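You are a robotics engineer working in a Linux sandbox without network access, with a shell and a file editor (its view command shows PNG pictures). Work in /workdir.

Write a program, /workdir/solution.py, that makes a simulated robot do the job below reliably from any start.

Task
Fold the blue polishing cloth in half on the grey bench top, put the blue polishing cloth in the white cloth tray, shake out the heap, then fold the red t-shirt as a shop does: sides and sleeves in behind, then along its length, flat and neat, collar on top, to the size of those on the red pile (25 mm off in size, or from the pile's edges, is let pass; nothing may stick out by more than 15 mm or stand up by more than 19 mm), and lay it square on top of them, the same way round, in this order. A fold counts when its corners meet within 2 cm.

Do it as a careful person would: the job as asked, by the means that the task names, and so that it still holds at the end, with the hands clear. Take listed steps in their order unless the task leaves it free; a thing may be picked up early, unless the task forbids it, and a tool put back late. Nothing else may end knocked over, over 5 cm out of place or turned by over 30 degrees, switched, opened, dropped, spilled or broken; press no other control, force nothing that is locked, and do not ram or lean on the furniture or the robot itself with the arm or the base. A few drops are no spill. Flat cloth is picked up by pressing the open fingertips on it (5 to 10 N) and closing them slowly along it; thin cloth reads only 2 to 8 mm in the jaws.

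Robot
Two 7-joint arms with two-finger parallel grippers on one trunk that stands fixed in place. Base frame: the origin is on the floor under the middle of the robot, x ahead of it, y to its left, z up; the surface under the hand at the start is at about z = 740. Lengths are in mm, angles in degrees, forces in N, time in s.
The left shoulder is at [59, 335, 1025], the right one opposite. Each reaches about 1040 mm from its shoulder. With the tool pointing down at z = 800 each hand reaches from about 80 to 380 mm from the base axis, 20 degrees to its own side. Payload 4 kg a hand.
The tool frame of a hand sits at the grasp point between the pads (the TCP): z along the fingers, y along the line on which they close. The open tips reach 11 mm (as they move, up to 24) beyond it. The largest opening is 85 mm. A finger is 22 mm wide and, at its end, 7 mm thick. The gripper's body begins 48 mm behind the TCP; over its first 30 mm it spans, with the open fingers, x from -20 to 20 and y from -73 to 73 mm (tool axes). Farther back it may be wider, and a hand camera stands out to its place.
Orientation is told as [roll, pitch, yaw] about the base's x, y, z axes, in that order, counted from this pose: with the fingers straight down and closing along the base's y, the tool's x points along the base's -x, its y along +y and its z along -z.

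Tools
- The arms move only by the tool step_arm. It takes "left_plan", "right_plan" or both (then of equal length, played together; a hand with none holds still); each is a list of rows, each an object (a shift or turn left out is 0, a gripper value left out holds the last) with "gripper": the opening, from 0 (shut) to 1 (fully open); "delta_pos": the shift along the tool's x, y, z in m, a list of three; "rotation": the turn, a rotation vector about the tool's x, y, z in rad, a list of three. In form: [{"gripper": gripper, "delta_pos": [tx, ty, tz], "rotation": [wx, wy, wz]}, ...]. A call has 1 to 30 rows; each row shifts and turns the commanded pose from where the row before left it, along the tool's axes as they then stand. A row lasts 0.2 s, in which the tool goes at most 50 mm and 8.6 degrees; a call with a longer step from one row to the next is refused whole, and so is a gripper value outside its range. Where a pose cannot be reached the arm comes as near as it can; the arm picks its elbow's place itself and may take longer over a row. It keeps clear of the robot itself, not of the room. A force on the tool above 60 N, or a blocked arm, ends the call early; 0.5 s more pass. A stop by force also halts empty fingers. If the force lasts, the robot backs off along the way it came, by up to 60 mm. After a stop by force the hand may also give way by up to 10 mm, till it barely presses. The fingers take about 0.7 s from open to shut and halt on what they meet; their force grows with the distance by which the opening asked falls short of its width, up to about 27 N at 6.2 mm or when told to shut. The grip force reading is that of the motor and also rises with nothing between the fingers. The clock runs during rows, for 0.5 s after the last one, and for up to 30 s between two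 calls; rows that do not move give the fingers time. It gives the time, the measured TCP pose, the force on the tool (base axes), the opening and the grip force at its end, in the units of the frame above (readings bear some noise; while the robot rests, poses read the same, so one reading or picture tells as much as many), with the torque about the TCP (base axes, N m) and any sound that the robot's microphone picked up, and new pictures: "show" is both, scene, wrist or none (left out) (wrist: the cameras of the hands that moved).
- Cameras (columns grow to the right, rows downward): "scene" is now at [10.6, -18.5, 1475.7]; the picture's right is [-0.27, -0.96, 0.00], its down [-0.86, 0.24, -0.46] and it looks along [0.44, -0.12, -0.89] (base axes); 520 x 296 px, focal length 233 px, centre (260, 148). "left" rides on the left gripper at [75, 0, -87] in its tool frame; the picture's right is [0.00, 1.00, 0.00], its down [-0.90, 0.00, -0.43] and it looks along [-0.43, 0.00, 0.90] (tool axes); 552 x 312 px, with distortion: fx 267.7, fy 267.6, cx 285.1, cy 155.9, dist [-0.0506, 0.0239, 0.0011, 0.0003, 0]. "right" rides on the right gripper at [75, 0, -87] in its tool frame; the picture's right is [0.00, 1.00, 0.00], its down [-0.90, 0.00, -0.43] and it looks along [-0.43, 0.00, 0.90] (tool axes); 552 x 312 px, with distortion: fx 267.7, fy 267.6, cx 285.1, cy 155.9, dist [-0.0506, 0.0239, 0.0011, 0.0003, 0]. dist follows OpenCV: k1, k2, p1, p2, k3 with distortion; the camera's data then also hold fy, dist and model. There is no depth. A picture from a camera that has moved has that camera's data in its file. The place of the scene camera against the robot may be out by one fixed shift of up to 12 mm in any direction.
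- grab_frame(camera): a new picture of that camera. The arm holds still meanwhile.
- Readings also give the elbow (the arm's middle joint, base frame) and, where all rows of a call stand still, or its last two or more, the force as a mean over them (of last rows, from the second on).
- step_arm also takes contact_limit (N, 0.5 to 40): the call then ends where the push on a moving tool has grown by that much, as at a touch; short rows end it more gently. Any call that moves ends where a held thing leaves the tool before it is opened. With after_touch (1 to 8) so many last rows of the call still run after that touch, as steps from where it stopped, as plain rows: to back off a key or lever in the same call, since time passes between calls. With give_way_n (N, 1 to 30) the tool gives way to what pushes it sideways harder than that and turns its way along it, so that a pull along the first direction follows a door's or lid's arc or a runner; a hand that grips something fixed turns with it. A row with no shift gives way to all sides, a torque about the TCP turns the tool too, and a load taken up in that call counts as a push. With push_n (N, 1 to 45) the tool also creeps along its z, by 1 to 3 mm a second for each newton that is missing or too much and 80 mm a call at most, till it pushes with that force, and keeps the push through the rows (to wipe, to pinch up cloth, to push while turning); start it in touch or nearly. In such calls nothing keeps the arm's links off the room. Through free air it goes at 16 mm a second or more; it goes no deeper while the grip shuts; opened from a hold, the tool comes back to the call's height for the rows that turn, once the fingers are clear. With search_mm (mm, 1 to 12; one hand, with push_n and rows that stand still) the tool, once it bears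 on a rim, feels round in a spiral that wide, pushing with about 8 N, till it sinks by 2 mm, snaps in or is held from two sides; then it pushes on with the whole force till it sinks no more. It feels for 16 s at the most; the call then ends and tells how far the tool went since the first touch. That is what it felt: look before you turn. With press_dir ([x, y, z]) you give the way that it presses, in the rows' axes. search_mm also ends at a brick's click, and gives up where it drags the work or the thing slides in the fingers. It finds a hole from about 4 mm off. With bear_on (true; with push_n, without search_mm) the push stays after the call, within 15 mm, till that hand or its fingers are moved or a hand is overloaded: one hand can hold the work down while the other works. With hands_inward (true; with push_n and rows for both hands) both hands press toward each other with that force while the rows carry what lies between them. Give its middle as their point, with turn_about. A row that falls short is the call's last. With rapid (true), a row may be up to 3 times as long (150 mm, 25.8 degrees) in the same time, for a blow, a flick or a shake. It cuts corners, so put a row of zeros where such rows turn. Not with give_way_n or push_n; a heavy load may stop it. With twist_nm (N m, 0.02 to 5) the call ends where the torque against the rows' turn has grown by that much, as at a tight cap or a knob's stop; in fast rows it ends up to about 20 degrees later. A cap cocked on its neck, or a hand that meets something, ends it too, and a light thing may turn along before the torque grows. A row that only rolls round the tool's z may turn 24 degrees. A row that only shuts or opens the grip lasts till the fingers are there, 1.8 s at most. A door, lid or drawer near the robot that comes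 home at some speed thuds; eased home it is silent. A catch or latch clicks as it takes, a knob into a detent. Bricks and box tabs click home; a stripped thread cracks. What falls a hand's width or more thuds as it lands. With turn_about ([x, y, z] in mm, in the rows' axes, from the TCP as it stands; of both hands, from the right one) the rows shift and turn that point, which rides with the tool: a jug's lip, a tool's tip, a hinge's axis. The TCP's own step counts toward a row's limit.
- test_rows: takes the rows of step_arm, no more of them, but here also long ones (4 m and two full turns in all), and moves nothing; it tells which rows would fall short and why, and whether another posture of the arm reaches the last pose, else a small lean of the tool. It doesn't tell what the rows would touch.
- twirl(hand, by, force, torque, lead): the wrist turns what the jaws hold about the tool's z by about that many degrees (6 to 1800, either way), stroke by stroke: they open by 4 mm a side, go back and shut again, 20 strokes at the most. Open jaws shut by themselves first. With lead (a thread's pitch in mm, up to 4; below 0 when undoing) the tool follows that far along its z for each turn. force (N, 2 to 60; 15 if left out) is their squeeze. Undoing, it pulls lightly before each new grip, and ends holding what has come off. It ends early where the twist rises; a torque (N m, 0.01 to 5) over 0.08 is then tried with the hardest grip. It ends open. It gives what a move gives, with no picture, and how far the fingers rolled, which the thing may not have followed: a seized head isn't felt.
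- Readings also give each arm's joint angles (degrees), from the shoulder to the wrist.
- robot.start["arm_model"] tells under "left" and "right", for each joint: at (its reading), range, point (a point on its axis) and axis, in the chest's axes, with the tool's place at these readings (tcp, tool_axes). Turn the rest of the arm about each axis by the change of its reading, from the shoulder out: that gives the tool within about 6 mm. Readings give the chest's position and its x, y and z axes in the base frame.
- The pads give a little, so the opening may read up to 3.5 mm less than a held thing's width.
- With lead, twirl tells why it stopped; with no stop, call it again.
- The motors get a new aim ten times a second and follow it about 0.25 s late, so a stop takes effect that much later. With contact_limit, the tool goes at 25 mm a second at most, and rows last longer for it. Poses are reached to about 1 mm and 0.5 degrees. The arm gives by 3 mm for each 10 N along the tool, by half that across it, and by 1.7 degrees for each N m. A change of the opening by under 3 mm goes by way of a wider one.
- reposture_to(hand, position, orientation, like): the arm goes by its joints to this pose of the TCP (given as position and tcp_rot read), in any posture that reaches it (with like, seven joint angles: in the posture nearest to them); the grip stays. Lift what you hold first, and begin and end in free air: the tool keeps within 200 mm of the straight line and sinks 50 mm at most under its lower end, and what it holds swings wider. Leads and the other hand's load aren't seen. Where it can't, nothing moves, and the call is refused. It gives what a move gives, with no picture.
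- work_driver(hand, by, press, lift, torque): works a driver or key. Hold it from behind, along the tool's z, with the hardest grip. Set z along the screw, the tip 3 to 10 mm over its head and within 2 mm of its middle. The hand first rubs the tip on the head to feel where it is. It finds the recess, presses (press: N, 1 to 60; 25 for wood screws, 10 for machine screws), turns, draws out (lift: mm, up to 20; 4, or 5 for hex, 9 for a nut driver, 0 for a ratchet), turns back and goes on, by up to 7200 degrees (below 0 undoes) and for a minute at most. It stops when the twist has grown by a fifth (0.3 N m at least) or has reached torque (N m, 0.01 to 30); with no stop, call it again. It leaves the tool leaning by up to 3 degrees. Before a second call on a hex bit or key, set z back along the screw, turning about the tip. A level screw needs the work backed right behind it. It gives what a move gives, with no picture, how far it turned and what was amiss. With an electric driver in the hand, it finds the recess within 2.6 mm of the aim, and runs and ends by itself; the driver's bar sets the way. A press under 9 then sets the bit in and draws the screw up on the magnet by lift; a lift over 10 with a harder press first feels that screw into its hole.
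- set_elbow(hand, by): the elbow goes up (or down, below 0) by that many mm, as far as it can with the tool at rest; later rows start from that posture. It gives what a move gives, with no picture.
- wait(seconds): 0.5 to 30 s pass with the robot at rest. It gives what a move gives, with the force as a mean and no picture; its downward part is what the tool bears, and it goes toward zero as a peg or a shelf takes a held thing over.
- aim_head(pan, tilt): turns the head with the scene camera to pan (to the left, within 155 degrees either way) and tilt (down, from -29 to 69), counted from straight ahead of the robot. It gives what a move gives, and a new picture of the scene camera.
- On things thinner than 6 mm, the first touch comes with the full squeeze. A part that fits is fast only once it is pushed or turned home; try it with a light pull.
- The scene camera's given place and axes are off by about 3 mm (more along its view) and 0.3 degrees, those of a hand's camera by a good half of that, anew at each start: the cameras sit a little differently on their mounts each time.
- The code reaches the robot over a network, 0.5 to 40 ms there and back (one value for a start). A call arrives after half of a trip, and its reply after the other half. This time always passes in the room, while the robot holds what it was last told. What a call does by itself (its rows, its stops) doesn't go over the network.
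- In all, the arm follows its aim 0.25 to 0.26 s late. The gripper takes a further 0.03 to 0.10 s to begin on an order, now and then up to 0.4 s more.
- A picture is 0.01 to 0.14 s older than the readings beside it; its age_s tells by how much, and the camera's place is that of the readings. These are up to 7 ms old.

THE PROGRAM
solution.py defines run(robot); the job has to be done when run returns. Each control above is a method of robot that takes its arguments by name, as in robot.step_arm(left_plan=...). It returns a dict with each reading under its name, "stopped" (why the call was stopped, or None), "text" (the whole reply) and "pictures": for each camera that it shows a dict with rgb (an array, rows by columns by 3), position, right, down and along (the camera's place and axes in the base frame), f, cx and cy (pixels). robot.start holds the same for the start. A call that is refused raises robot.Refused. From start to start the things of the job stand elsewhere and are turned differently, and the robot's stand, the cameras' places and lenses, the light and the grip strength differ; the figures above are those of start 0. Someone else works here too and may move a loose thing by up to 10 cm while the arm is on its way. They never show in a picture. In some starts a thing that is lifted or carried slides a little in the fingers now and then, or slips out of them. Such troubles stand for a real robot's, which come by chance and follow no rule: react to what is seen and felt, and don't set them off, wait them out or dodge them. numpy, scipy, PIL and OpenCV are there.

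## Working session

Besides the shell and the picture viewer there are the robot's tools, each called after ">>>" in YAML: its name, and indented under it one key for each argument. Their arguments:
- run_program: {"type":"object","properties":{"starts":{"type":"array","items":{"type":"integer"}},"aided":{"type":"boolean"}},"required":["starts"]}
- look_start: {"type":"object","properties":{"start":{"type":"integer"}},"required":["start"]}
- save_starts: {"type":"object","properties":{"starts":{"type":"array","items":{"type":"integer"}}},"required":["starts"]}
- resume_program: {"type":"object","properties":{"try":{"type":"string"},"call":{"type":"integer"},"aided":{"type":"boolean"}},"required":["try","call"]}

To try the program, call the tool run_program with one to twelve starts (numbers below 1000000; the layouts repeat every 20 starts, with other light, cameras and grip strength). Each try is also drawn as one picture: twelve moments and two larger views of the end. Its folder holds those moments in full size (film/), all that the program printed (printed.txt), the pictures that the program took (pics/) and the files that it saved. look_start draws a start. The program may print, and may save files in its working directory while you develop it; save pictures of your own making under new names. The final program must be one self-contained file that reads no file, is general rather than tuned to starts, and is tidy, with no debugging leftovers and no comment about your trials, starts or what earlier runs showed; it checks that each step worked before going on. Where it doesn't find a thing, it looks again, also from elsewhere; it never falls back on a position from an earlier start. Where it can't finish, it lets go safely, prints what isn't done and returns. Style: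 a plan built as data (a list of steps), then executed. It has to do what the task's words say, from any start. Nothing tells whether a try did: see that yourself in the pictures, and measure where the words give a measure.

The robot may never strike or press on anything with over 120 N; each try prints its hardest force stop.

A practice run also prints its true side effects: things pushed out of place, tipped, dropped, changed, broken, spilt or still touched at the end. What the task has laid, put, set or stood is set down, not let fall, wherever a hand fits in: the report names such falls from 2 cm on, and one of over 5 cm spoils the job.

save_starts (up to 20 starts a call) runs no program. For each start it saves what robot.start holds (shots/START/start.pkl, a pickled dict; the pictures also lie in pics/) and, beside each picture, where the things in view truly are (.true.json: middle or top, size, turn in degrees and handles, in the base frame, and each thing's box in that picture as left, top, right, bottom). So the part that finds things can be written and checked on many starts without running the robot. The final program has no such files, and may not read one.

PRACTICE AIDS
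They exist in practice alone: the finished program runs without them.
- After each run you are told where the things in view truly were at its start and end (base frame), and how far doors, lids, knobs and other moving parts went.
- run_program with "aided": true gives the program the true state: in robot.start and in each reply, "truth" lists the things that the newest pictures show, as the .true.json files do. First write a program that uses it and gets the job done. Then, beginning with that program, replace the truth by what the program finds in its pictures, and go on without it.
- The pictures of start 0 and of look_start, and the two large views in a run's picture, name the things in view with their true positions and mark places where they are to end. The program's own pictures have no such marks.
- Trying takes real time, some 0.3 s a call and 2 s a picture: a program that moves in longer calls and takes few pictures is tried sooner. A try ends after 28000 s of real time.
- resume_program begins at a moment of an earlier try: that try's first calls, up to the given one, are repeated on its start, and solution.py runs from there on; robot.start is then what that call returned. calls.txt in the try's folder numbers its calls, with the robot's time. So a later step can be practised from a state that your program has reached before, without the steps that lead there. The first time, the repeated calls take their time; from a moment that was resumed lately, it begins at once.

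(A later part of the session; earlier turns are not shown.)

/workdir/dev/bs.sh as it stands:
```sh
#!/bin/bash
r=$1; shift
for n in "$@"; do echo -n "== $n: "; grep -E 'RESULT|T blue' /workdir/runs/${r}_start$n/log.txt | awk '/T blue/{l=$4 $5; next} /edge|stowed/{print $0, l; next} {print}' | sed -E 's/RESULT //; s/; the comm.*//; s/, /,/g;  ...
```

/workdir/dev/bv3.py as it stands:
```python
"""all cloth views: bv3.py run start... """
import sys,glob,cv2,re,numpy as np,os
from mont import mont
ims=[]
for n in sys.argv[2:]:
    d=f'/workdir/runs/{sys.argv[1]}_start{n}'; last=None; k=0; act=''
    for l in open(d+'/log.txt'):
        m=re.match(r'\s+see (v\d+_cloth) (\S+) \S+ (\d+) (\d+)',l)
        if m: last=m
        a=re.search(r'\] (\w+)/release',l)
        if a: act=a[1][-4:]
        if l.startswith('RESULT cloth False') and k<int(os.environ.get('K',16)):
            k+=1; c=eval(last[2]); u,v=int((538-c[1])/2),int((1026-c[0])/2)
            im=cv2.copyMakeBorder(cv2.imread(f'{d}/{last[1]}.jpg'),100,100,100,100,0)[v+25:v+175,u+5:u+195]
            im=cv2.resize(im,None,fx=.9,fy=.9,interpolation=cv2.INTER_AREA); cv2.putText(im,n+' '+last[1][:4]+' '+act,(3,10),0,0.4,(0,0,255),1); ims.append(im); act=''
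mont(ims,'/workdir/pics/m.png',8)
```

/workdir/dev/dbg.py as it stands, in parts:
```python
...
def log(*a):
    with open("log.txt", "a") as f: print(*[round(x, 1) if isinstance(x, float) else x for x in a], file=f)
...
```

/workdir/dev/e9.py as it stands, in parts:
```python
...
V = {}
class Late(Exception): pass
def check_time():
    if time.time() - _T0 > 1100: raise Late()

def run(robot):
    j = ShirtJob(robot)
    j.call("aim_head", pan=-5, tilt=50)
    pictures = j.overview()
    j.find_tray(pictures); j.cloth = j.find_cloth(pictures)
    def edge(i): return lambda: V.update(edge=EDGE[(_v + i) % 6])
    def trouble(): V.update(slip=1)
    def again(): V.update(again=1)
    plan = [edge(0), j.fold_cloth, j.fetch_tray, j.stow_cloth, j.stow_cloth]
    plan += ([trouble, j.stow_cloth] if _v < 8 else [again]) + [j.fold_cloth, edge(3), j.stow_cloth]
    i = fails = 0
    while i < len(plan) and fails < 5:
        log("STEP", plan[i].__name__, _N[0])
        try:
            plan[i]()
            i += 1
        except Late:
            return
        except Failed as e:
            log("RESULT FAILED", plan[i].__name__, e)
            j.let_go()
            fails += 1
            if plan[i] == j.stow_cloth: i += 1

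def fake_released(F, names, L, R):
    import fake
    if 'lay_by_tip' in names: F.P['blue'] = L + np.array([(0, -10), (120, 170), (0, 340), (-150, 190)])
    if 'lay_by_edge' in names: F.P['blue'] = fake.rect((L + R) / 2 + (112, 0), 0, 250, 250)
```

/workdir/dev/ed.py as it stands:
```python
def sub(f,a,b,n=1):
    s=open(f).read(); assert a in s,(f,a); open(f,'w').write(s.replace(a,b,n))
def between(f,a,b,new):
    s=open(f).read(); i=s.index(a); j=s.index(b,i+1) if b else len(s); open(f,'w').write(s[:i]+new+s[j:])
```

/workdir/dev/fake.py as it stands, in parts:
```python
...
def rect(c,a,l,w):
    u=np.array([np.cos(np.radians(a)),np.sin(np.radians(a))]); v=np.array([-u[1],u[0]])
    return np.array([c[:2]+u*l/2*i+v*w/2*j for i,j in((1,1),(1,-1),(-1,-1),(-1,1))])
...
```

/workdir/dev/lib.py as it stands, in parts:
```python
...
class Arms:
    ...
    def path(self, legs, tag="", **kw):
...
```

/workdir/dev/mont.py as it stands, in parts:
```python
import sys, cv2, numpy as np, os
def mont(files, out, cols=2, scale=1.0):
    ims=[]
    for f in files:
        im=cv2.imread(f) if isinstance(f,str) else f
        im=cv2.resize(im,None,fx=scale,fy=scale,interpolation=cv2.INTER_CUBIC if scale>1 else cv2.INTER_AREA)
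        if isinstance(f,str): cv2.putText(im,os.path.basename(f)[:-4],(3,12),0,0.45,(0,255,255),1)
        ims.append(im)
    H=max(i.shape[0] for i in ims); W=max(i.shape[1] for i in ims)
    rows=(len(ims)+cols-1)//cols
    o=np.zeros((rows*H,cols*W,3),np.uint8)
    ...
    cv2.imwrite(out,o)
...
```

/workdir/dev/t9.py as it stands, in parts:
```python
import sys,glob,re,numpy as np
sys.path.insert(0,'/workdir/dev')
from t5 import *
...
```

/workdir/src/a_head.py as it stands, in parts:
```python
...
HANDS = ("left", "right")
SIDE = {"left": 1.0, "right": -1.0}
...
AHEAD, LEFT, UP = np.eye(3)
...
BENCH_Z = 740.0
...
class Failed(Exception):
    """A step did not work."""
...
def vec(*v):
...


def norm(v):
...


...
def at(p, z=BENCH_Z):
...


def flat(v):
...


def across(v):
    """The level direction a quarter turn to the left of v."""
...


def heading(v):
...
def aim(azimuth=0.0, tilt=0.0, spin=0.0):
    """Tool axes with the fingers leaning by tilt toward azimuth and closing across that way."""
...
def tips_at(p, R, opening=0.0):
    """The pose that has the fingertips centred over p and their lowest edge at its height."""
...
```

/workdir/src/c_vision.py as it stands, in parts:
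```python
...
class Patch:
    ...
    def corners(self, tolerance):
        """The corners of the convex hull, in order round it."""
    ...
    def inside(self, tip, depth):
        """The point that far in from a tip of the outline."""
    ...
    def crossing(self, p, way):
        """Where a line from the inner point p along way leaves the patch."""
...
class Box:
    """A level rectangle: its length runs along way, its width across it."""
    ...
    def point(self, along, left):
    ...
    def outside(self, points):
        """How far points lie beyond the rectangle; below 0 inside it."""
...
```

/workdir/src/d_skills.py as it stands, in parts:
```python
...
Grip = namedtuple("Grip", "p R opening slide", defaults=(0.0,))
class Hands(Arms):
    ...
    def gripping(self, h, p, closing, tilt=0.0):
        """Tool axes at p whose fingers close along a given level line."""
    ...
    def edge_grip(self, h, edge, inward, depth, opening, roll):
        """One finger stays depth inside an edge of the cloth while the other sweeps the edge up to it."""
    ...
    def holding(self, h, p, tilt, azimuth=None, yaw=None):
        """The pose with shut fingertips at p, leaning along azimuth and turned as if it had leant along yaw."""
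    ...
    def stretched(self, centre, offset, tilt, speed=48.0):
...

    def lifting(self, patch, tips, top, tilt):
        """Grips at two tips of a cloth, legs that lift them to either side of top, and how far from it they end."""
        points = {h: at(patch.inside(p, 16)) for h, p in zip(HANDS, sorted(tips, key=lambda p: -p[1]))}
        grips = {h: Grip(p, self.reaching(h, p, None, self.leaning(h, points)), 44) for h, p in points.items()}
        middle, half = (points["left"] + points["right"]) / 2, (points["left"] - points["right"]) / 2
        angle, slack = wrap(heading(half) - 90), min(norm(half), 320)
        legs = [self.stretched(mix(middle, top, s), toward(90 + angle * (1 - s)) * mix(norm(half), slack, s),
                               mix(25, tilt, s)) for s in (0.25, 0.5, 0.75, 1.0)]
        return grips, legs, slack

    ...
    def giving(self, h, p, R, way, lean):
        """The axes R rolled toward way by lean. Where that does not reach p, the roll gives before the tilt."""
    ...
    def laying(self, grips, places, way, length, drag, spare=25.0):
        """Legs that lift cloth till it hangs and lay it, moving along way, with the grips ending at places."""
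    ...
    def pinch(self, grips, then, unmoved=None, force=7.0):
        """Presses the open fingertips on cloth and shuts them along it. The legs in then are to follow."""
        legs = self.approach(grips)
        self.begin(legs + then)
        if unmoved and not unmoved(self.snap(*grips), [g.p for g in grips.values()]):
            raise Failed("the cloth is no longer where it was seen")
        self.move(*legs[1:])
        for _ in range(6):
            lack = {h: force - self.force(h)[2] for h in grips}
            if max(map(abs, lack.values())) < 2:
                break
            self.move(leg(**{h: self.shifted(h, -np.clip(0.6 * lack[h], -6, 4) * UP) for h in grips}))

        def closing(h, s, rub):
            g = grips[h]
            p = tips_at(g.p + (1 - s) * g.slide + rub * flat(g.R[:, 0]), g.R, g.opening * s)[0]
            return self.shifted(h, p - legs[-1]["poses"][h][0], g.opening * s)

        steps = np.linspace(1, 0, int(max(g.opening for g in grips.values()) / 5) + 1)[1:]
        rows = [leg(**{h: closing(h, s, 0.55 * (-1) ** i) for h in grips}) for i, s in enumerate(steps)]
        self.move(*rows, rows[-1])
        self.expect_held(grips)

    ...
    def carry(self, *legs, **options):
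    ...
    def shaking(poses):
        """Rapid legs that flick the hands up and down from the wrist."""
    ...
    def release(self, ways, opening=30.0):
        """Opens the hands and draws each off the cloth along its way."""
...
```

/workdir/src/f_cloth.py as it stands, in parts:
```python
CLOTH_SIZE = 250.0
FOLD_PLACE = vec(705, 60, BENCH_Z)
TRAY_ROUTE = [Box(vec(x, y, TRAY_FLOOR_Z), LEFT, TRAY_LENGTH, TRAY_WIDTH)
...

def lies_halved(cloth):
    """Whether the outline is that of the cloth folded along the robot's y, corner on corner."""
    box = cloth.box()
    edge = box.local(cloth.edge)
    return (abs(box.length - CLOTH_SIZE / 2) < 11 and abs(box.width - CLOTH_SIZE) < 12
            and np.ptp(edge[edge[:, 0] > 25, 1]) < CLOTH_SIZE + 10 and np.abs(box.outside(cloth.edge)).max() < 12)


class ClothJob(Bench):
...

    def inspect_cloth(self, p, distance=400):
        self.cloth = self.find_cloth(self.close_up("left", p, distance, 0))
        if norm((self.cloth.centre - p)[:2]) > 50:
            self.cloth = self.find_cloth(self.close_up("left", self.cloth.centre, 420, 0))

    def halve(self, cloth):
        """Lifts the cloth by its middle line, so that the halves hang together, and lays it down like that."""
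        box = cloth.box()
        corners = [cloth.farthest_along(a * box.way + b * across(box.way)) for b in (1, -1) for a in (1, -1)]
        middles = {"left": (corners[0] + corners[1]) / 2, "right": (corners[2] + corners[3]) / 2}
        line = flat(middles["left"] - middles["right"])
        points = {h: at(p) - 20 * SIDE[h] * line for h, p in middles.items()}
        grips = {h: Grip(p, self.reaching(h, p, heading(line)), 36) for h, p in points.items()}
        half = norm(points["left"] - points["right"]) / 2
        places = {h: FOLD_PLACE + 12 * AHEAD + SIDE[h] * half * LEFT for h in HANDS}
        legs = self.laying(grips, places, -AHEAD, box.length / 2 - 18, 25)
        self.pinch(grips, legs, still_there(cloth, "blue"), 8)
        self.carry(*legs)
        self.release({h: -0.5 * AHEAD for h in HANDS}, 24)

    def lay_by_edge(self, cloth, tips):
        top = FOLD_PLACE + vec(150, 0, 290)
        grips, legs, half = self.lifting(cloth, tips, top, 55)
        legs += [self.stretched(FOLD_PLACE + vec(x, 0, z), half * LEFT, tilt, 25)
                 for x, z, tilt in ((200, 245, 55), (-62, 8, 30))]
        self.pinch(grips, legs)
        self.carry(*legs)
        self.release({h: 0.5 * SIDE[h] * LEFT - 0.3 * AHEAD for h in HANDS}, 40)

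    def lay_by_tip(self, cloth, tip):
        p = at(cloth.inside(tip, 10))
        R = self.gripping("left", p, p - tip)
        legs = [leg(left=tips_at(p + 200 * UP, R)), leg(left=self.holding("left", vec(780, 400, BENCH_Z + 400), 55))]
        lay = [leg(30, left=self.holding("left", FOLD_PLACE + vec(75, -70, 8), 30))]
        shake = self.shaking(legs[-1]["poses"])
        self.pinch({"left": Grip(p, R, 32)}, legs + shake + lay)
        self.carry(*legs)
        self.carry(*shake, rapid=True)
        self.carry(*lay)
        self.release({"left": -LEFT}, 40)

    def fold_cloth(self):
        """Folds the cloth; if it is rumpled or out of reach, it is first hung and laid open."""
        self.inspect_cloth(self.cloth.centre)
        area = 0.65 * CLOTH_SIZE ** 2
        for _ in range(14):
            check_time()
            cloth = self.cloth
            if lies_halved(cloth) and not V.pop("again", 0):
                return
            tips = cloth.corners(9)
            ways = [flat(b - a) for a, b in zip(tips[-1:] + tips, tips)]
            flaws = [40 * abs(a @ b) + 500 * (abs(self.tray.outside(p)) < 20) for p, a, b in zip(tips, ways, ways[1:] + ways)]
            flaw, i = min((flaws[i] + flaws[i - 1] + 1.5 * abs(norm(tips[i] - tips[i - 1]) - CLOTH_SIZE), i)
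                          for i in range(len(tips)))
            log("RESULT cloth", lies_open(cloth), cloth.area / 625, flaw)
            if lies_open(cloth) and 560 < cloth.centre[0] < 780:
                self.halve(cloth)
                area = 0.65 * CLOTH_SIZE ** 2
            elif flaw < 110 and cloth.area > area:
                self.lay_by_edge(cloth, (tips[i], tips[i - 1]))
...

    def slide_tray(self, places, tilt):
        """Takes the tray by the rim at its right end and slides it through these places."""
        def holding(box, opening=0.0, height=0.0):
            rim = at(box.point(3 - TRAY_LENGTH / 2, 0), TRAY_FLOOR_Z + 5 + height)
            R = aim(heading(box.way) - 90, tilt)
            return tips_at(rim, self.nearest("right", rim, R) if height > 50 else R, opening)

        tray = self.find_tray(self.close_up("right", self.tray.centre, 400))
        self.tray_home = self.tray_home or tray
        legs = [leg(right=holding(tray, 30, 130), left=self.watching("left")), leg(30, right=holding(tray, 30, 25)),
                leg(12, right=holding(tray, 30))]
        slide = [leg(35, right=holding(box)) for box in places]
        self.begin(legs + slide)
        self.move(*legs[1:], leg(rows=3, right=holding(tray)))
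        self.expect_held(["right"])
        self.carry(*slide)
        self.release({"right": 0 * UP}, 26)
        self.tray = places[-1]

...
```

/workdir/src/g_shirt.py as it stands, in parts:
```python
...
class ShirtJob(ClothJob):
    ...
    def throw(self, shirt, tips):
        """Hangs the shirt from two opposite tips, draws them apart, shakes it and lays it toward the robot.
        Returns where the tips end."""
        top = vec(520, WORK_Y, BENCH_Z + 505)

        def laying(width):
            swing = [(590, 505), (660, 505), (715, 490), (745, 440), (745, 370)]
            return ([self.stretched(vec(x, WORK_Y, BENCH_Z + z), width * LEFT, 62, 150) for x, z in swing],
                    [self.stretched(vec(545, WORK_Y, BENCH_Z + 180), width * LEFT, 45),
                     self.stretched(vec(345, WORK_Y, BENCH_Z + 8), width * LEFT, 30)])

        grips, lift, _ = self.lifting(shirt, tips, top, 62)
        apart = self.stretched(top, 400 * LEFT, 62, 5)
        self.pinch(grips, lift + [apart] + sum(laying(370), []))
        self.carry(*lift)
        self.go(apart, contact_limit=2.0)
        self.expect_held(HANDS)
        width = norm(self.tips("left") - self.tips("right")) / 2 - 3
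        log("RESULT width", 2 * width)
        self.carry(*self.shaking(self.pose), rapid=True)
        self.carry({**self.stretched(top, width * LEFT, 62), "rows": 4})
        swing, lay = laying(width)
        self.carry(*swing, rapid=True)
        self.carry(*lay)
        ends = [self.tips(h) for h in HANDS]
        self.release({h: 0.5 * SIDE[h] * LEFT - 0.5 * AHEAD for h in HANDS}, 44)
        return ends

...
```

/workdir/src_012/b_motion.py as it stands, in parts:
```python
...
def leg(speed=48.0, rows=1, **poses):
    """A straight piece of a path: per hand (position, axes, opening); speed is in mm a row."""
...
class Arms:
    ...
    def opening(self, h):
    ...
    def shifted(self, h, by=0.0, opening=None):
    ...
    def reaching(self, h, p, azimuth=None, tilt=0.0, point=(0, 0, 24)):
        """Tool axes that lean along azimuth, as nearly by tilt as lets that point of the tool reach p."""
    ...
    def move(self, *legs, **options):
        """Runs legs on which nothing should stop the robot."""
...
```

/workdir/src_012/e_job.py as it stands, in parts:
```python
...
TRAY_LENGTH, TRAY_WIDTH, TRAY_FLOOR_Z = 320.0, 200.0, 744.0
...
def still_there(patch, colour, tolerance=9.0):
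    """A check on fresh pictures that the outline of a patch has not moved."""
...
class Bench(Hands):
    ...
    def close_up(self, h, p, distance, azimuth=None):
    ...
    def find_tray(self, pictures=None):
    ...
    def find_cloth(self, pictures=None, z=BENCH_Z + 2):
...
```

View /workdir/pics/m.png

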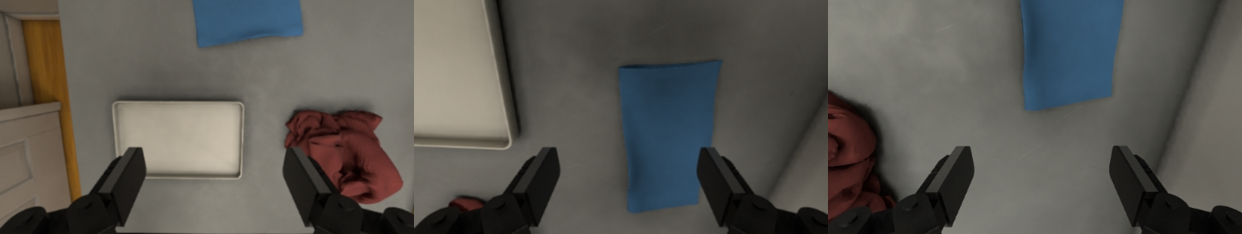

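```bash
cd /workdir; cat > /tmp/ed3.py <<'E'
import sys; sys.path.insert(0,'/workdir/dev')
from ed import *
f='src/d_skills.py'
sub(f,'def lifting(self, patch, tips, top, tilt):','def lifting(self, patch, tips, inset, top, tilt):')
sub(f,'patch.inside(p, 16)','patch.inside(p, inset)')
sub('src/g_shirt.py','self.lifting(shirt, tips, top, 62)','self.lifting(shirt, tips, 16, top, 62)')
sub(f,'0.55 * (-1) ** i)','V.get("rub", 0.55) * (-1) ** i)')
f='src/f_cloth.py'
between(f,'FOLD_PLACE =','def lies_halved','''FOLD_PLACE = vec(740, 200, BENCH_Z)
OPEN_PLACE = vec(745, 150, BENCH_Z)
TRAY_ROUTE = [Box(vec(x, y, TRAY_FLOOR_Z), LEFT, TRAY_LENGTH, TRAY_WIDTH)
              for x, y in ((490, 220), (760, 200), (820, 100), (875, -100), (875, -570))]


def lies_open(cloth):
    box = cloth.box()
    return max(abs(box.length - CLOTH_SIZE), abs(box.width - CLOTH_SIZE)) < 12 and cloth.area > 0.9 * CLOTH_SIZE ** 2


''')
between(f,'    def inspect_cloth','        self.pinch(grips, legs, still_there(cloth, "blue"), 8)','''    def inspect_cloth(self, p):
        self.cloth = self.find_cloth(self.close_up("left", p, 450, 0))
        if norm((self.cloth.centre - p)[:2]) > 35:
            self.cloth = self.find_cloth(self.close_up("left", self.cloth.centre, 480, 0))
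        return self.cloth

    def halve(self, cloth):
        """Lifts the cloth by its middle line, so that the halves hang together, and lays it down like that."""
        box = cloth.box()
        half = box.width / 2 - 20
        points = {h: at(box.point(0, SIDE[h] * half)) for h in HANDS}
        grips = {h: Grip(p, self.reaching(h, p, heading(box.way) + 90), 36) for h, p in points.items()}
        places = {h: FOLD_PLACE + 12 * AHEAD + SIDE[h] * half * LEFT for h in HANDS}
        legs = self.laying(grips, places, -AHEAD, box.length / 2 - 18, 25)
''')
between(f,'    def lay_by_edge','    def slide_tray(','''    def lay_by_edge(self, cloth, tips):
        """Hangs the cloth from the ends of an edge and lays it down again. Returns where they end."""
        grips, legs, half = self.lifting(cloth, tips, V["inset"], OPEN_PLACE + 290 * UP, 50)
        way = np.sign((cloth.centre - tips[0]) @ across(grips["left"].p - grips["right"].p)) * AHEAD
        legs += [self.stretched(OPEN_PLACE + along * way + height * UP, half * LEFT, tilt, 25)
                 for along, height, tilt in ((-145, 285, 50), (-145, 240, 50), (110, 7, 30))]
        self.pinch(grips, legs)
        self.carry(*legs)
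        ends = [self.tips(h) for h in HANDS]
        self.release({h: 0.6 * SIDE[h] * LEFT + 0.6 * way for h in HANDS}, 44)
        return ends

    def lay_by_tip(self, cloth, tip):
        """Hangs the cloth from a tip, shakes it and lays it down again. Returns where that tip ends."""
        p, end = at(cloth.inside(tip, 18)), OPEN_PLACE + vec(40, -150, 8)
        R = self.gripping("left", p, p - tip)
        legs = [leg(left=tips_at(p + 200 * UP, R)), leg(left=self.holding("left", end + vec(0, 400, 400), 55))]
        shake, lay = self.shaking(legs[-1]["poses"]), leg(30, left=self.holding("left", end, 30))
        self.pinch({"left": Grip(p, R, 44)}, legs + shake + [lay])
        self.carry(*legs)
        self.carry(*shake, rapid=True)
        self.carry(lay)
        self.release({"left": -LEFT}, 44)
        return [end]

    def open_cloth(self, cloth, ends, gained):
        """Hangs a rumpled cloth from what is most like a true edge, or from a tip if that has not helped."""
        tips = cloth.corners(9)
        ways = [flat(b - a) for a, b in zip(tips[-1:] + tips, tips)]
        flaws = vec(*(40 * abs(a @ b) + 500 * (abs(self.tray.outside(cloth.inside(p, 18))) < 32)
                      for p, a, b in zip(tips, ways, ways[1:] + ways)))
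        stale = vec(*(any(norm(p - end) < 70 for end in ends) for p in tips))
        costs = flaws + stale * (40 if len(ends) == 2 else -20)
        cost, i = min((costs[i] + costs[i - 1] + 1.5 * abs(norm(tips[i] - tips[i - 1]) - CLOTH_SIZE), i)
                      for i in range(len(tips)))
        if cost < 110 and (len(ends) == 1 or gained or cloth.area > 0.68 * CLOTH_SIZE ** 2):
            return self.lay_by_edge(cloth, (tips[i], tips[i - 1]))
        out = np.linalg.norm(tips - cloth.centre, axis=1)
        return self.lay_by_tip(cloth, tips[np.argmax(out - flaws / 2 - 100 * stale)])

    def fold_cloth(self):
        """Folds the cloth; if it is rumpled or out of reach, it is first hung and laid open."""
        cloth = before = self.inspect_cloth(self.cloth.centre)
        ends = []
        for _ in range(14):
            check_time()
            if lies_halved(cloth) and not V.pop("again", 0):
                return
            log("RESULT cloth", lies_open(cloth), cloth.area / 625)
            if lies_open(cloth) and 560 < cloth.centre[0] < 770:
                self.halve(cloth)
                ends = []
            else:
                ends = self.open_cloth(cloth, ends, cloth.area > before.area + 3000)
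            before, cloth = cloth, self.inspect_cloth(OPEN_PLACE + 10 * AHEAD if ends else FOLD_PLACE + 60 * AHEAD)
        raise Failed("the blue cloth does not come to lie folded")

    def stow_cloth(self):
        """Scoops up the cloth's fold and draws the cloth over the rim into the tray."""
        tray = self.find_tray(self.close_up("left", self.tray.centre, 420, 0))
        cloth = self.inspect_cloth(self.cloth.centre)
        box = cloth.box()
        half = box.width / 2 - 28
        depth, opening, roll, force, V["rub"] = V["edge"]
        grips = {h: self.edge_grip(h, cloth.crossing(box.point(0, SIDE[h] * half), -box.way), box.way, depth, opening, roll)
                 for h in HANDS}
        inward = -across(tray.way)

        def both(back, height, speed):
            tips = {h: tray.point(SIDE[h] * half, box.length / 2 - depth + 5 - back) + height * UP for h in HANDS}
            return leg(speed, **{h: tips_at(p, self.giving(h, p, aim(heading(tray.way)), inward, V["lean"])) for h, p in tips.items()})

        legs = [leg(15, **{h: tips_at(g.p + g.slide + 45 * UP - 35 * box.way, g.R) for h, g in grips.items()}),
                both(150, 60, 30), both(45, 45, 25), both(0, 5, 15)]
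        self.pinch(grips, legs, still_there(cloth, "blue"), force)
        V.pop("rub")
        log("RESULT edge", V["edge"], self.opening("left"), self.opening("right"))
        if V.pop("slip", 0):
            self.carry(legs[0])
            self.move(leg(rows=3, right=self.shifted("right", 0.0, 30)))
        self.carry(*legs)
        self.release({h: -0.5 * inward for h in HANDS}, 16)
        self.inspect_cloth(tray.centre)
        log("RESULT stowed", lies_halved(self.cloth), tray.outside(self.cloth.edge).max())

''')
E
python /tmp/ed3.py
python - <<'E'
import sys; sys.path.insert(0,'/workdir/dev')
from ed import *
f='/workdir/dev/e9.py'
between(f,'EDGE =','class Late','''EDGE = [(24, 50, 45, 4, 0), (25, 50, 35, 4, 0), (26, 48, 25, 4, 0), (24, 50, 45, 4, .55), (29, 56, 35, 5, .55), (22, 46, 28, 5, .55)]
V = dict(inset=[24, 30][_v % 2], lean=[30, 40][_v // 6])
''')
between(f,'    plan = [edge(0)','    i = fails','''    plan = [edge(0), j.fold_cloth, j.fetch_tray] + ([trouble, j.stow_cloth, j.fold_cloth, j.stow_cloth] if _v % 4 == 3 else [j.stow_cloth])
    plan += [again, j.fold_cloth, edge(3), j.stow_cloth]
''')
sub(f,'> 1100','> 800')
sub(f,"fake.rect((L + R) / 2 + (112, 0)","fake.rect(np.array([745., 150])")
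E
dev/dry.sh e9 1 9 7 2
```

```text
== 1: [88 8s t=170.1] close_ repost 6
== 9: [87 8s t=168.8] close_ repost 4
== 7: [106 9s t=188.5] close repost 6
== 2: [88 7s t=171.5] close_ repost 6
```

>>> run_program:
  starts: [32,33,34,35,36,37,38,39,40,41,42,43]
  aided: true

```text
start 32: the program ran to its end; ended at 398 s after 198 calls; force stops 0; side effects: sl tray was pushed out of place; picture: runs/014_start32/film.png
truly, at the start (base frame, mm): blue polishing cloth middle [722.0, 288.0, 741.0], its own corners [[594.0, 419.0, 742.0], [589.0, 169.0, 741.0], [842.0, 162.0, 741.0], [846.0, 412.0, 741.0]], 100% lying open; grey bench top top [598.0, -165.0, 740.0], turned -90.0 degrees; white cloth tray top [390.0, 195.0, 744.0], turned -98.0 degrees; red t-shirt middle [462.0, -133.0, 784.0], its own corners (two of the hem, then the upper outer ends) [[368.0, -140.0, 743.0], [472.0, -114.0, 742.0], [381.0, -258.0, 752.0], [393.0, -73.0, 741.0]], the middle of its top edge [571.0, -164.0, 744.0], 12% lying open; white cloth tray middle [390.0, 195.0, 752.0], turned -98.0 degrees
truly, at the end (base frame, mm): blue polishing cloth middle [797.0, 75.0, 745.0], its own corners [[806.0, 165.0, 742.0], [742.0, -19.0, 743.0], [652.0, 50.0, 741.0], [824.0, 193.0, 761.0]], 60% lying open; grey bench top top [598.0, -165.0, 740.0], turned -90.0 degrees; white cloth tray top [480.0, 220.0, 744.0], turned -90.0 degrees; red t-shirt middle [462.0, -133.0, 784.0], its own corners (two of the hem, then the upper outer ends) [[368.0, -140.0, 743.0], [472.0, -114.0, 742.0], [381.0, -258.0, 752.0], [393.0, -73.0, 741.0]], the middle of its top edge [571.0, -164.0, 744.0], 12% lying open; white cloth tray middle [480.0, 220.0, 752.0], turned -90.0 degrees

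start 33: the program ran to its end; ended at 141 s after 76 calls; force stops 0; side effects: none; picture: runs/014_start33/film.png
truly, at the start (base frame, mm): blue polishing cloth middle [722.0, 288.0, 741.0], its own corners [[594.0, 419.0, 742.0], [589.0, 170.0, 741.0], [842.0, 162.0, 741.0], [846.0, 412.0, 741.0]], 100% lying open; grey bench top top [598.0, -165.0, 740.0], turned -90.0 degrees; white cloth tray top [483.0, 169.0, 744.0], turned -91.0 degrees; red t-shirt middle [462.0, -133.0, 784.0], its own corners (two of the hem, then the upper outer ends) [[368.0, -140.0, 743.0], [472.0, -114.0, 742.0], [381.0, -258.0, 752.0], [393.0, -73.0, 741.0]], the middle of its top edge [571.0, -164.0, 744.0], 12% lying open; white cloth tray middle [483.0, 169.0, 752.0], turned -91.0 degrees
truly, at the end (base frame, mm): blue polishing cloth middle [506.0, 200.0, 746.0], its own corners [[573.0, 326.0, 745.0], [562.0, 77.0, 745.0], [558.0, 74.0, 747.0], [568.0, 321.0, 747.0]], 54% lying open; white cloth tray top [484.0, 213.0, 744.0], turned -96.0 degrees; red t-shirt middle [462.0, -133.0, 784.0], its own corners (two of the hem, then the upper outer ends) [[368.0, -140.0, 743.0], [472.0, -114.0, 742.0], [381.0, -258.0, 752.0], [393.0, -73.0, 741.0]], the middle of its top edge [571.0, -164.0, 744.0], 12% lying open; white cloth tray middle [484.0, 213.0, 752.0], turned -96.0 degrees

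start 34: the program ran to its end; ended at 574 s after 277 calls; force stops 0; side effects: sl tray was pushed out of place; picture: runs/014_start34/film.png
truly, at the start (base frame, mm): blue polishing cloth middle [722.0, 288.0, 741.0], its own corners [[594.0, 419.0, 742.0], [589.0, 169.0, 741.0], [842.0, 162.0, 741.0], [846.0, 412.0, 741.0]], 100% lying open; grey bench top top [598.0, -165.0, 740.0], turned -90.0 degrees; white cloth tray top [472.0, 288.0, 744.0], turned -88.0 degrees; red t-shirt middle [478.0, -178.0, 784.0], its own corners (two of the hem, then the upper outer ends) [[572.0, -170.0, 743.0], [468.0, -196.0, 742.0], [559.0, -53.0, 752.0], [547.0, -237.0, 741.0]], the middle of its top edge [369.0, -146.0, 744.0], 12% lying open; white cloth tray middle [472.0, 288.0, 752.0], turned -88.0 degrees
truly, at the end (base frame, mm): blue polishing cloth middle [825.0, 156.0, 748.0], its own corners [[744.0, 160.0, 741.0], [851.0, 20.0, 748.0], [706.0, 153.0, 752.0], [847.0, 261.0, 743.0]], 53% lying open; grey bench top top [598.0, -165.0, 740.0], turned -90.0 degrees; white cloth tray top [481.0, 221.0, 744.0], turned -90.0 degrees; red t-shirt middle [478.0, -178.0, 784.0], its own corners (two of the hem, then the upper outer ends) [[572.0, -170.0, 743.0], [468.0, -196.0, 742.0], [559.0, -53.0, 752.0], [547.0, -237.0, 741.0]], the middle of its top edge [369.0, -146.0, 744.0], 12% lying open; white cloth tray middle [481.0, 221.0, 752.0], turned -90.0 degrees; folded red t-shirt middle [455.0, -528.0, 777.0], turned -106.0 degrees

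start 35: the program ran to its end; ended at 513 s after 236 calls; force stops 0; side effects: none; picture: runs/014_start35/film.png
truly, at the start (base frame, mm): blue polishing cloth middle [722.0, 288.0, 741.0], its own corners [[594.0, 419.0, 742.0], [589.0, 169.0, 741.0], [842.0, 162.0, 741.0], [846.0, 412.0, 741.0]], 100% lying open; white cloth tray top [368.0, 244.0, 744.0], turned -98.0 degrees; red t-shirt middle [462.0, -133.0, 784.0], its own corners (two of the hem, then the upper outer ends) [[368.0, -140.0, 743.0], [472.0, -114.0, 742.0], [381.0, -258.0, 752.0], [393.0, -73.0, 741.0]], the middle of its top edge [571.0, -164.0, 744.0], 12% lying open; white cloth tray middle [368.0, 244.0, 752.0], turned -98.0 degrees
truly, at the end (base frame, mm): blue polishing cloth middle [723.0, 154.0, 744.0], its own corners [[603.0, 271.0, 741.0], [596.0, 52.0, 742.0], [838.0, 36.0, 745.0], [839.0, 249.0, 741.0]], 90% lying open; grey bench top top [598.0, -165.0, 740.0], turned -90.0 degrees; white cloth tray top [368.0, 244.0, 744.0], turned -98.0 degrees; red t-shirt middle [462.0, -133.0, 784.0], its own corners (two of the hem, then the upper outer ends) [[368.0, -140.0, 743.0], [472.0, -114.0, 742.0], [381.0, -258.0, 752.0], [393.0, -73.0, 741.0]], the middle of its top edge [571.0, -164.0, 744.0], 12% lying open

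start 36: the program ran to its end; ended at 486 s after 209 calls; force stops 0; side effects: none; picture: runs/014_start36/film.png
truly, at the start (base frame, mm): blue polishing cloth middle [722.0, 288.0, 741.0], its own corners [[594.0, 419.0, 742.0], [589.0, 169.0, 741.0], [842.0, 162.0, 741.0], [846.0, 412.0, 741.0]], 100% lying open; grey bench top top [598.0, -165.0, 740.0], turned -90.0 degrees; white cloth tray top [451.0, 261.0, 744.0], turned -88.0 degrees; red t-shirt middle [462.0, -157.0, 794.0], its own corners (two of the hem, then the upper outer ends) [[380.0, -118.0, 742.0], [405.0, -136.0, 742.0], [374.0, -205.0, 766.0], [385.0, -198.0, 741.0]], the middle of its top edge [492.0, -167.0, 827.0], 10% lying open; white cloth tray middle [451.0, 261.0, 752.0], turned -88.0 degrees
truly, at the end (base frame, mm): blue polishing cloth middle [757.0, 141.0, 747.0], its own corners [[781.0, -32.0, 761.0], [754.0, 149.0, 745.0], [708.0, 296.0, 741.0], [796.0, 118.0, 741.0]], 54% lying open; grey bench top top [598.0, -165.0, 740.0], turned -90.0 degrees; white cloth tray top [480.0, 221.0, 744.0], turned -90.0 degrees; red t-shirt middle [462.0, -157.0, 794.0], its own corners (two of the hem, then the upper outer ends) [[380.0, -118.0, 742.0], [405.0, -136.0, 742.0], [374.0, -205.0, 766.0], [385.0, -198.0, 741.0]], the middle of its top edge [492.0, -167.0, 827.0], 10% lying open; white cloth tray middle [480.0, 221.0, 752.0], turned -90.0 degrees

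start 37: the program ran to its end; ended at 522 s after 232 calls; force stops 0; side effects: none; picture: runs/014_start37/film.png
truly, at the start (base frame, mm): blue polishing cloth middle [722.0, 288.0, 741.0], its own corners [[594.0, 419.0, 742.0], [589.0, 169.0, 741.0], [842.0, 162.0, 741.0], [846.0, 412.0, 741.0]], 100% lying open; grey bench top top [598.0, -165.0, 740.0], turned -90.0 degrees; white cloth tray top [415.0, 282.0, 744.0], turned -109.0 degrees; red t-shirt middle [462.0, -157.0, 794.0], its own corners (two of the hem, then the upper outer ends) [[380.0, -118.0, 742.0], [405.0, -136.0, 742.0], [374.0, -205.0, 766.0], [385.0, -198.0, 741.0]], the middle of its top edge [492.0, -167.0, 827.0], 10% lying open; white cloth tray middle [415.0, 282.0, 752.0], turned -109.0 degrees
truly, at the end (base frame, mm): blue polishing cloth middle [667.0, 159.0, 750.0], its own corners [[745.0, 36.0, 752.0], [674.0, 77.0, 768.0], [662.0, 270.0, 741.0], [697.0, 231.0, 741.0]], 44% lying open; grey bench top top [598.0, -165.0, 740.0], turned -90.0 degrees; white cloth tray top [415.0, 282.0, 744.0], turned -109.0 degrees; red t-shirt middle [462.0, -157.0, 794.0], its own corners (two of the hem, then the upper outer ends) [[380.0, -118.0, 742.0], [405.0, -136.0, 742.0], [374.0, -205.0, 766.0], [385.0, -198.0, 741.0]], the middle of its top edge [492.0, -167.0, 827.0], 10% lying open

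start 38: the program ran to its end; ended at 514 s after 240 calls; force stops 0; side effects: sl tray was pushed out of place; picture: runs/014_start38/film.png
truly, at the start (base frame, mm): blue polishing cloth middle [722.0, 288.0, 741.0], its own corners [[594.0, 419.0, 742.0], [589.0, 169.0, 741.0], [842.0, 162.0, 741.0], [846.0, 412.0, 741.0]], 100% lying open; grey bench top top [598.0, -165.0, 740.0], turned -90.0 degrees; white cloth tray top [364.0, 271.0, 744.0], turned -84.0 degrees; red t-shirt middle [477.0, -154.0, 794.0], its own corners (two of the hem, then the upper outer ends) [[560.0, -193.0, 742.0], [535.0, -175.0, 742.0], [566.0, -105.0, 766.0], [555.0, -113.0, 741.0]], the middle of its top edge [448.0, -144.0, 827.0], 10% lying open; white cloth tray middle [364.0, 271.0, 752.0], turned -84.0 degrees
truly, at the end (base frame, mm): blue polishing cloth middle [797.0, 160.0, 746.0], its own corners [[871.0, 31.0, 750.0], [704.0, 44.0, 754.0], [688.0, 275.0, 744.0], [883.0, 269.0, 741.0]], 76% lying open; grey bench top top [598.0, -165.0, 740.0], turned -90.0 degrees; white cloth tray top [484.0, 216.0, 744.0], turned -90.0 degrees; red t-shirt middle [477.0, -154.0, 794.0], its own corners (two of the hem, then the upper outer ends) [[560.0, -193.0, 742.0], [535.0, -175.0, 742.0], [566.0, -105.0, 766.0], [555.0, -113.0, 741.0]], the middle of its top edge [448.0, -144.0, 827.0], 10% lying open; white cloth tray middle [484.0, 216.0, 752.0], turned -90.0 degrees

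start 39: the program ran to its end; ended at 495 s after 242 calls; force stops 0; side effects: none; picture: runs/014_start39/film.png
truly, at the start (base frame, mm): blue polishing cloth middle [722.0, 288.0, 741.0], its own corners [[594.0, 419.0, 742.0], [589.0, 169.0, 741.0], [842.0, 162.0, 741.0], [846.0, 412.0, 741.0]], 100% lying open; grey bench top top [598.0, -165.0, 740.0], turned -90.0 degrees; white cloth tray top [463.0, 231.0, 744.0], turned -92.0 degrees; red t-shirt middle [462.0, -133.0, 784.0], its own corners (two of the hem, then the upper outer ends) [[368.0, -140.0, 743.0], [472.0, -114.0, 742.0], [381.0, -258.0, 752.0], [393.0, -73.0, 741.0]], the middle of its top edge [571.0, -164.0, 744.0], 12% lying open; white cloth tray middle [463.0, 231.0, 752.0], turned -92.0 degrees
truly, at the end (base frame, mm): blue polishing cloth middle [770.0, 95.0, 753.0], its own corners [[788.0, 107.0, 741.0], [770.0, 175.0, 765.0], [806.0, -9.0, 751.0], [765.0, 48.0, 743.0]], 28% lying open; grey bench top top [598.0, -165.0, 740.0], turned -90.0 degrees; white cloth tray top [471.0, 220.0, 744.0], turned -92.0 degrees; red t-shirt middle [462.0, -133.0, 784.0], its own corners (two of the hem, then the upper outer ends) [[368.0, -140.0, 743.0], [472.0, -114.0, 742.0], [381.0, -258.0, 752.0], [393.0, -73.0, 741.0]], the middle of its top edge [571.0, -164.0, 744.0], 12% lying open; white cloth tray middle [471.0, 220.0, 752.0], turned -92.0 degrees; folded red t-shirt middle [497.0, -528.0, 777.0], turned -73.0 degrees

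start 40: the program ran to its end; ended at 314 s after 171 calls; force stops 0; side effects: none; picture: runs/014_start40/film.png
truly, at the start (base frame, mm): blue polishing cloth middle [722.0, 288.0, 741.0], its own corners [[594.0, 419.0, 742.0], [589.0, 169.0, 741.0], [842.0, 162.0, 741.0], [846.0, 412.0, 741.0]], 100% lying open; grey bench top top [598.0, -165.0, 740.0], turned -90.0 degrees; white cloth tray top [427.0, 221.0, 744.0], turned -101.0 degrees; red t-shirt middle [462.0, -133.0, 784.0], its own corners (two of the hem, then the upper outer ends) [[368.0, -140.0, 743.0], [472.0, -114.0, 742.0], [381.0, -258.0, 752.0], [393.0, -73.0, 741.0]], the middle of its top edge [571.0, -164.0, 744.0], 12% lying open; white cloth tray middle [427.0, 221.0, 752.0], turned -101.0 degrees
truly, at the end (base frame, mm): blue polishing cloth middle [679.0, 183.0, 746.0], its own corners [[760.0, 218.0, 741.0], [615.0, 215.0, 748.0], [592.0, 65.0, 741.0], [813.0, 106.0, 741.0]], 68% lying open; grey bench top top [598.0, -165.0, 740.0], turned -90.0 degrees; white cloth tray top [477.0, 224.0, 744.0], turned -90.0 degrees; red t-shirt middle [462.0, -133.0, 784.0], its own corners (two of the hem, then the upper outer ends) [[368.0, -140.0, 743.0], [472.0, -114.0, 742.0], [381.0, -258.0, 752.0], [393.0, -73.0, 741.0]], the middle of its top edge [571.0, -164.0, 744.0], 12% lying open; white cloth tray middle [477.0, 224.0, 752.0], turned -90.0 degrees

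start 41: the program ran to its end; ended at 554 s after 258 calls; force stops 0; side effects: none; picture: runs/014_start41/film.png
truly, at the start (base frame, mm): blue polishing cloth middle [722.0, 288.0, 741.0], its own corners [[594.0, 419.0, 742.0], [589.0, 169.0, 741.0], [842.0, 162.0, 741.0], [846.0, 412.0, 741.0]], 100% lying open; white cloth tray top [368.0, 218.0, 744.0], turned -76.0 degrees; red t-shirt middle [462.0, -133.0, 784.0], its own corners (two of the hem, then the upper outer ends) [[368.0, -140.0, 743.0], [472.0, -114.0, 742.0], [381.0, -258.0, 752.0], [393.0, -73.0, 741.0]], the middle of its top edge [571.0, -164.0, 744.0], 12% lying open; white cloth tray middle [368.0, 218.0, 752.0], turned -76.0 degrees
truly, at the end (base frame, mm): blue polishing cloth middle [808.0, 148.0, 750.0], its own corners [[783.0, -22.0, 748.0], [743.0, 197.0, 755.0], [803.0, 234.0, 741.0], [805.0, 176.0, 751.0]], 38% lying open; grey bench top top [598.0, -165.0, 740.0], turned -90.0 degrees; white cloth tray top [368.0, 218.0, 744.0], turned -76.0 degrees; red t-shirt middle [462.0, -133.0, 784.0], its own corners (two of the hem, then the upper outer ends) [[368.0, -140.0, 743.0], [472.0, -114.0, 742.0], [381.0, -258.0, 752.0], [393.0, -73.0, 741.0]], the middle of its top edge [571.0, -164.0, 744.0], 12% lying open; folded red t-shirt middle [495.0, -524.0, 777.0], turned -77.0 degrees

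start 42: the program ran to its end; ended at 523 s after 252 calls; force stops 0; side effects: sl tray was pushed out of place; picture: runs/014_start42/film.png
truly, at the start (base frame, mm): blue polishing cloth middle [722.0, 288.0, 741.0], its own corners [[594.0, 419.0, 742.0], [589.0, 169.0, 741.0], [842.0, 162.0, 741.0], [846.0, 412.0, 741.0]], 100% lying open; grey bench top top [598.0, -165.0, 740.0], turned -90.0 degrees; white cloth tray top [421.0, 247.0, 744.0], turned -107.0 degrees; red t-shirt middle [477.0, -154.0, 794.0], its own corners (two of the hem, then the upper outer ends) [[560.0, -193.0, 742.0], [535.0, -175.0, 742.0], [566.0, -105.0, 766.0], [555.0, -113.0, 741.0]], the middle of its top edge [448.0, -144.0, 827.0], 10% lying open; white cloth tray middle [421.0, 247.0, 752.0], turned -107.0 degrees
truly, at the end (base frame, mm): blue polishing cloth middle [804.0, 81.0, 751.0], its own corners [[751.0, 4.0, 741.0], [817.0, 100.0, 743.0], [779.0, 212.0, 741.0], [736.0, 126.0, 741.0]], 41% lying open; grey bench top top [598.0, -165.0, 740.0], turned -90.0 degrees; white cloth tray top [476.0, 221.0, 744.0], turned -90.0 degrees; red t-shirt middle [477.0, -154.0, 794.0], its own corners (two of the hem, then the upper outer ends) [[560.0, -193.0, 742.0], [535.0, -175.0, 742.0], [566.0, -105.0, 766.0], [555.0, -113.0, 741.0]], the middle of its top edge [448.0, -144.0, 827.0], 10% lying open; white cloth tray middle [476.0, 221.0, 752.0], turned -90.0 degrees

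start 43: the program ran to its end; ended at 521 s after 255 calls; force stops 0; side effects: sl tray was pushed out of place; picture: runs/014_start43/film.png
truly, at the start (base frame, mm): blue polishing cloth middle [722.0, 288.0, 741.0], its own corners [[594.0, 419.0, 742.0], [589.0, 169.0, 741.0], [842.0, 162.0, 741.0], [846.0, 412.0, 741.0]], 100% lying open; grey bench top top [598.0, -165.0, 740.0], turned -90.0 degrees; white cloth tray top [418.0, 246.0, 744.0], turned -80.0 degrees; red t-shirt middle [462.0, -133.0, 784.0], its own corners (two of the hem, then the upper outer ends) [[368.0, -140.0, 743.0], [472.0, -114.0, 742.0], [381.0, -258.0, 752.0], [393.0, -73.0, 741.0]], the middle of its top edge [571.0, -164.0, 744.0], 12% lying open; white cloth tray middle [418.0, 246.0, 752.0], turned -80.0 degrees
truly, at the end (base frame, mm): blue polishing cloth middle [834.0, 180.0, 746.0], its own corners [[878.0, 5.0, 754.0], [764.0, 169.0, 750.0], [833.0, 322.0, 741.0], [739.0, 197.0, 751.0]], 50% lying open; grey bench top top [598.0, -165.0, 740.0], turned -90.0 degrees; white cloth tray top [468.0, 221.0, 744.0], turned -90.0 degrees; red t-shirt middle [462.0, -133.0, 784.0], its own corners (two of the hem, then the upper outer ends) [[368.0, -140.0, 743.0], [472.0, -114.0, 742.0], [381.0, -258.0, 752.0], [393.0, -73.0, 741.0]], the middle of its top edge [571.0, -164.0, 744.0], 12% lying open; white cloth tray middle [468.0, 221.0, 752.0], turned -90.0 degrees
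```

```bash
cd /workdir; dev/bs.sh 014 32 33 34 35 36 37 38 39 40 41 42 43
```

```text
== 32: OPEN 99;edge (26,48,25,4,0) 2.4 2.7 [2,4,-2][15,7,-2];stowed True -22 [4,8,-2][17,7,-1];c 49;c 36;c 46;F  row 3 (left hand): held thing left tool;c 44;c 43;c 74;F  row 3 (left hand): held thing left tool;c 84;c 89;c 48;c 55;F left hand holds nothing;c 55;F left hand holds nothing;c 55;F left hand holds nothing;
== 33: OPEN 98;edge (24,50,45,4,0.55) 2.1 1.4 [4,5,-2][4,3,-2];F right hand holds nothing;c 48;F left hand holds nothing;F left hand holds nothing;
== 34: OPEN 97;edge (29,56,35,5,0.55) 7.9 2.1 [9,-1,-2][-2,-2,-1];stowed True -22 [20,-7,-1][-2,-8,-2];c 48;c 48;c 43;c 41;c 34;c 40;c 51;c 75;c 57;c 52;c 32;c 46;c 50;c 42;F blue cloth does not come to lie folded;c 44;c 49;
== 35: OPEN 98;c 47;c 41;c 56;c 80;c 46;c 33;c 31;c 36;F  row 3 (right hand): held thing left tool;c 34;F left hand holds nothing;c 35;c 32;c 43;c 75;c 41;c 40;c 42;c 79;F right hand holds nothing;
== 36: OPEN 98;F left hand holds nothing;c 48;c 47;c 64;c 72;c 72;F  row 11 (right hand): held thing left tool;c 22;c 27;c 41;c 52;c 57;c 27;c 35;c 55;
== 37: OPEN 97;c 49;c 39;c 46;c 40;c 35;c 57;c 82;c 36;c 40;c 44;c 38;F  row 7 (right hand): held thing left tool;c 31;c 39;c 29;c 40;c 40;c 46;
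== 38: OPEN 98;edge (26,48,25,4,0) 2.0 2.1 [5,1,-2][0,0,-2];stowed True -27 [7,1,-2][1,-1,-2];c 48;c 35;c 53;c 48;F  row 12 (left hand): held thing left tool;c 30;c 37;c 41;c 46;c 34;c 54;c 38;c 40;c 37;c 44;c 67;c 81;
== 39: OPEN 98;edge (24,50,45,4,0.55) 2.5 2.3 [-33,9,-1][5,10,-2];F right hand holds nothing;c 46;F  row 1 (left hand): held thing left tool;c 46;c 43;c 43;c 40;F left hand holds nothing;c 39;c 38;c 39;c 42;c 43;c 44;c 32;c 51;c 42;c 57;c 38;
== 40: OPEN 98;edge (29,56,35,5,0.55) 2.4 2.6 [4,2,-2][2,6,-2];stowed True -18 [5,7,-2][11,5,-2];c 48;c 45;c 49;c 87;F left hand holds nothing;c 87;c 65;F left hand holds nothing;c 65;F left hand holds nothing;c 65;F left hand holds nothing;c 65;F left hand holds nothing;
== 41: OPEN 98;c 48;c 44;c 56;c 75;c 68;c 38;c 47;c 35;c 52;F left hand holds nothing;c 53;c 50;c 40;c 32;c 55;c 83;c 45;c 66;
== 42: OPEN 97;edge (24,50,45,4,0) 2.3 2.0 [4,1,-2][1,1,-1];stowed True -22 [3,5,-2][3,2,-2];c 48;c 50;F  row 10 (right hand): held thing left tool;c 30;c 40;c 78;c 66;c 37;c 41;c 23;c 35;c 44;c 49;c 43;c 38;c 49;c 31;F blue cloth does not come to lie folded;
== 43: OPEN 100;edge (25,50,35,4,0) 2.2 2.2 [4,1,-2][-1,-4,-2];F right hand holds nothing;c 44;c 44;OPEN 93;c 49;c 34;c 34;c 42;c 39;F left hand holds nothing;c 38;F left hand holds nothing;c 38;c 46;F  row 3 (left hand): held thing left tool;c 47;c 38;c 42;c 30;c 39;c 45;F left hand holds nothing;
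```

```bash
cd /workdir; for n in 32 33 34 35 36 37 38 39 40 41 42 43; do echo -n "$n: "; sed -n '1,/halve.release/p' runs/014_start$n/log.txt | grep -E 'halve/(pinch|carry)' | tail -2 | grep -oE 'F\[[^]]*\] o[0-9.]*' | sed -E 's/F\[[^,]*,[^,]*,//; s/\]//' | tr '\n' ' '; sed -n '1,/see v0[23]._cloth .* 1[0-9][0-9] /p' runs/014_start$n/log.txt | grep -E 'T blue|see' | tail -2 | sed 's/c \[.*\] //' | tr '\n' ' '; echo; done | sed 's/  */ /g'; K=8 python dev/bv3.py 014 32 35 37 40 41 43
```

```text
32: 8.3 o2.4 6.2 o2.3 0.0 o2.4 -0.1 o2.3 T blue gap [4,0,-2] [1,0,-2] top 760.0 see v023_cloth [803,200,742] 1.2 122 249 
33: 7.5 o4.4 6.0 o2.0 -0.7 o2.4 -0.6 o2.0 T blue gap [4,5,-2] [5,2,-2] top 762.0 see v022_cloth [799,201,742] 1.2 123 250 
34: 8.3 o2.7 7.3 o3.7 -0.2 o2.6 -0.6 o2.5 T blue gap [3,0,-2] [-1,0,-2] top 762.0 see v023_cloth [808,198,742] -1.4 122 247 
35: 8.6 o2.6 5.9 o2.1 -1.0 o2.6 -0.5 o2.1 T blue gap [4,7,-2] [-27,7,0] top 760.0 see v022_cloth [798,201,742] 1.3 121 250 
36: 7.7 o2.8 8.5 o2.1 0.5 o2.8 -0.3 o2.1 T blue gap [6,5,-2] [3,1,-2] top 762.0 see v021_cloth [799,201,742] 0.5 123 249 
37: 8.2 o1.7 6.8 o2.0 2.1 o1.7 0.9 o2.4 T blue gap [-35,7,0] [-4,9,-2] top 766.0 see v023_cloth [801,209,742] 6.7 128 245 
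38: 7.8 o3.0 7.5 o2.0 0.3 o2.8 -0.2 o2.0 T blue gap [5,0,-2] [0,0,-2] top 764.0 see v020_cloth [798,199,742] 0.9 123 249 
39: 7.5 o2.3 8.1 o2.0 0.0 o2.3 0.7 o2.0 T blue gap [-28,9,-4] [4,10,-2] top 760.0 see v021_cloth [798,199,742] -0.0 121 250 
40: 6.2 o2.5 5.5 o2.3 -0.3 o2.5 0.1 o2.3 T blue gap [6,1,-2] [-3,-1,-2] top 761.0 see v020_cloth [802,201,742] 0.9 122 250 
41: 7.2 o1.7 7.7 o1.6 -0.5 o1.7 -0.4 o1.6 T blue gap [-4,20,-2] [24,19,1] top 765.0 see v023_cloth [797,209,742] 2.0 120 256 
42: 8.6 o3.8 7.5 o1.9 -0.2 o2.9 0.0 o1.9 T blue gap [5,1,-2] [1,1,-1] top 764.0 see v022_cloth [800,199,742] 1.3 122 248 
43: 7.0 o2.2 7.4 o2.1 0.1 o2.2 0.2 o2.1 T blue gap [4,2,-2] [-1,-5,-2] top 761.0 see v020_cloth [805,203,742] 1.2 123 250 
```

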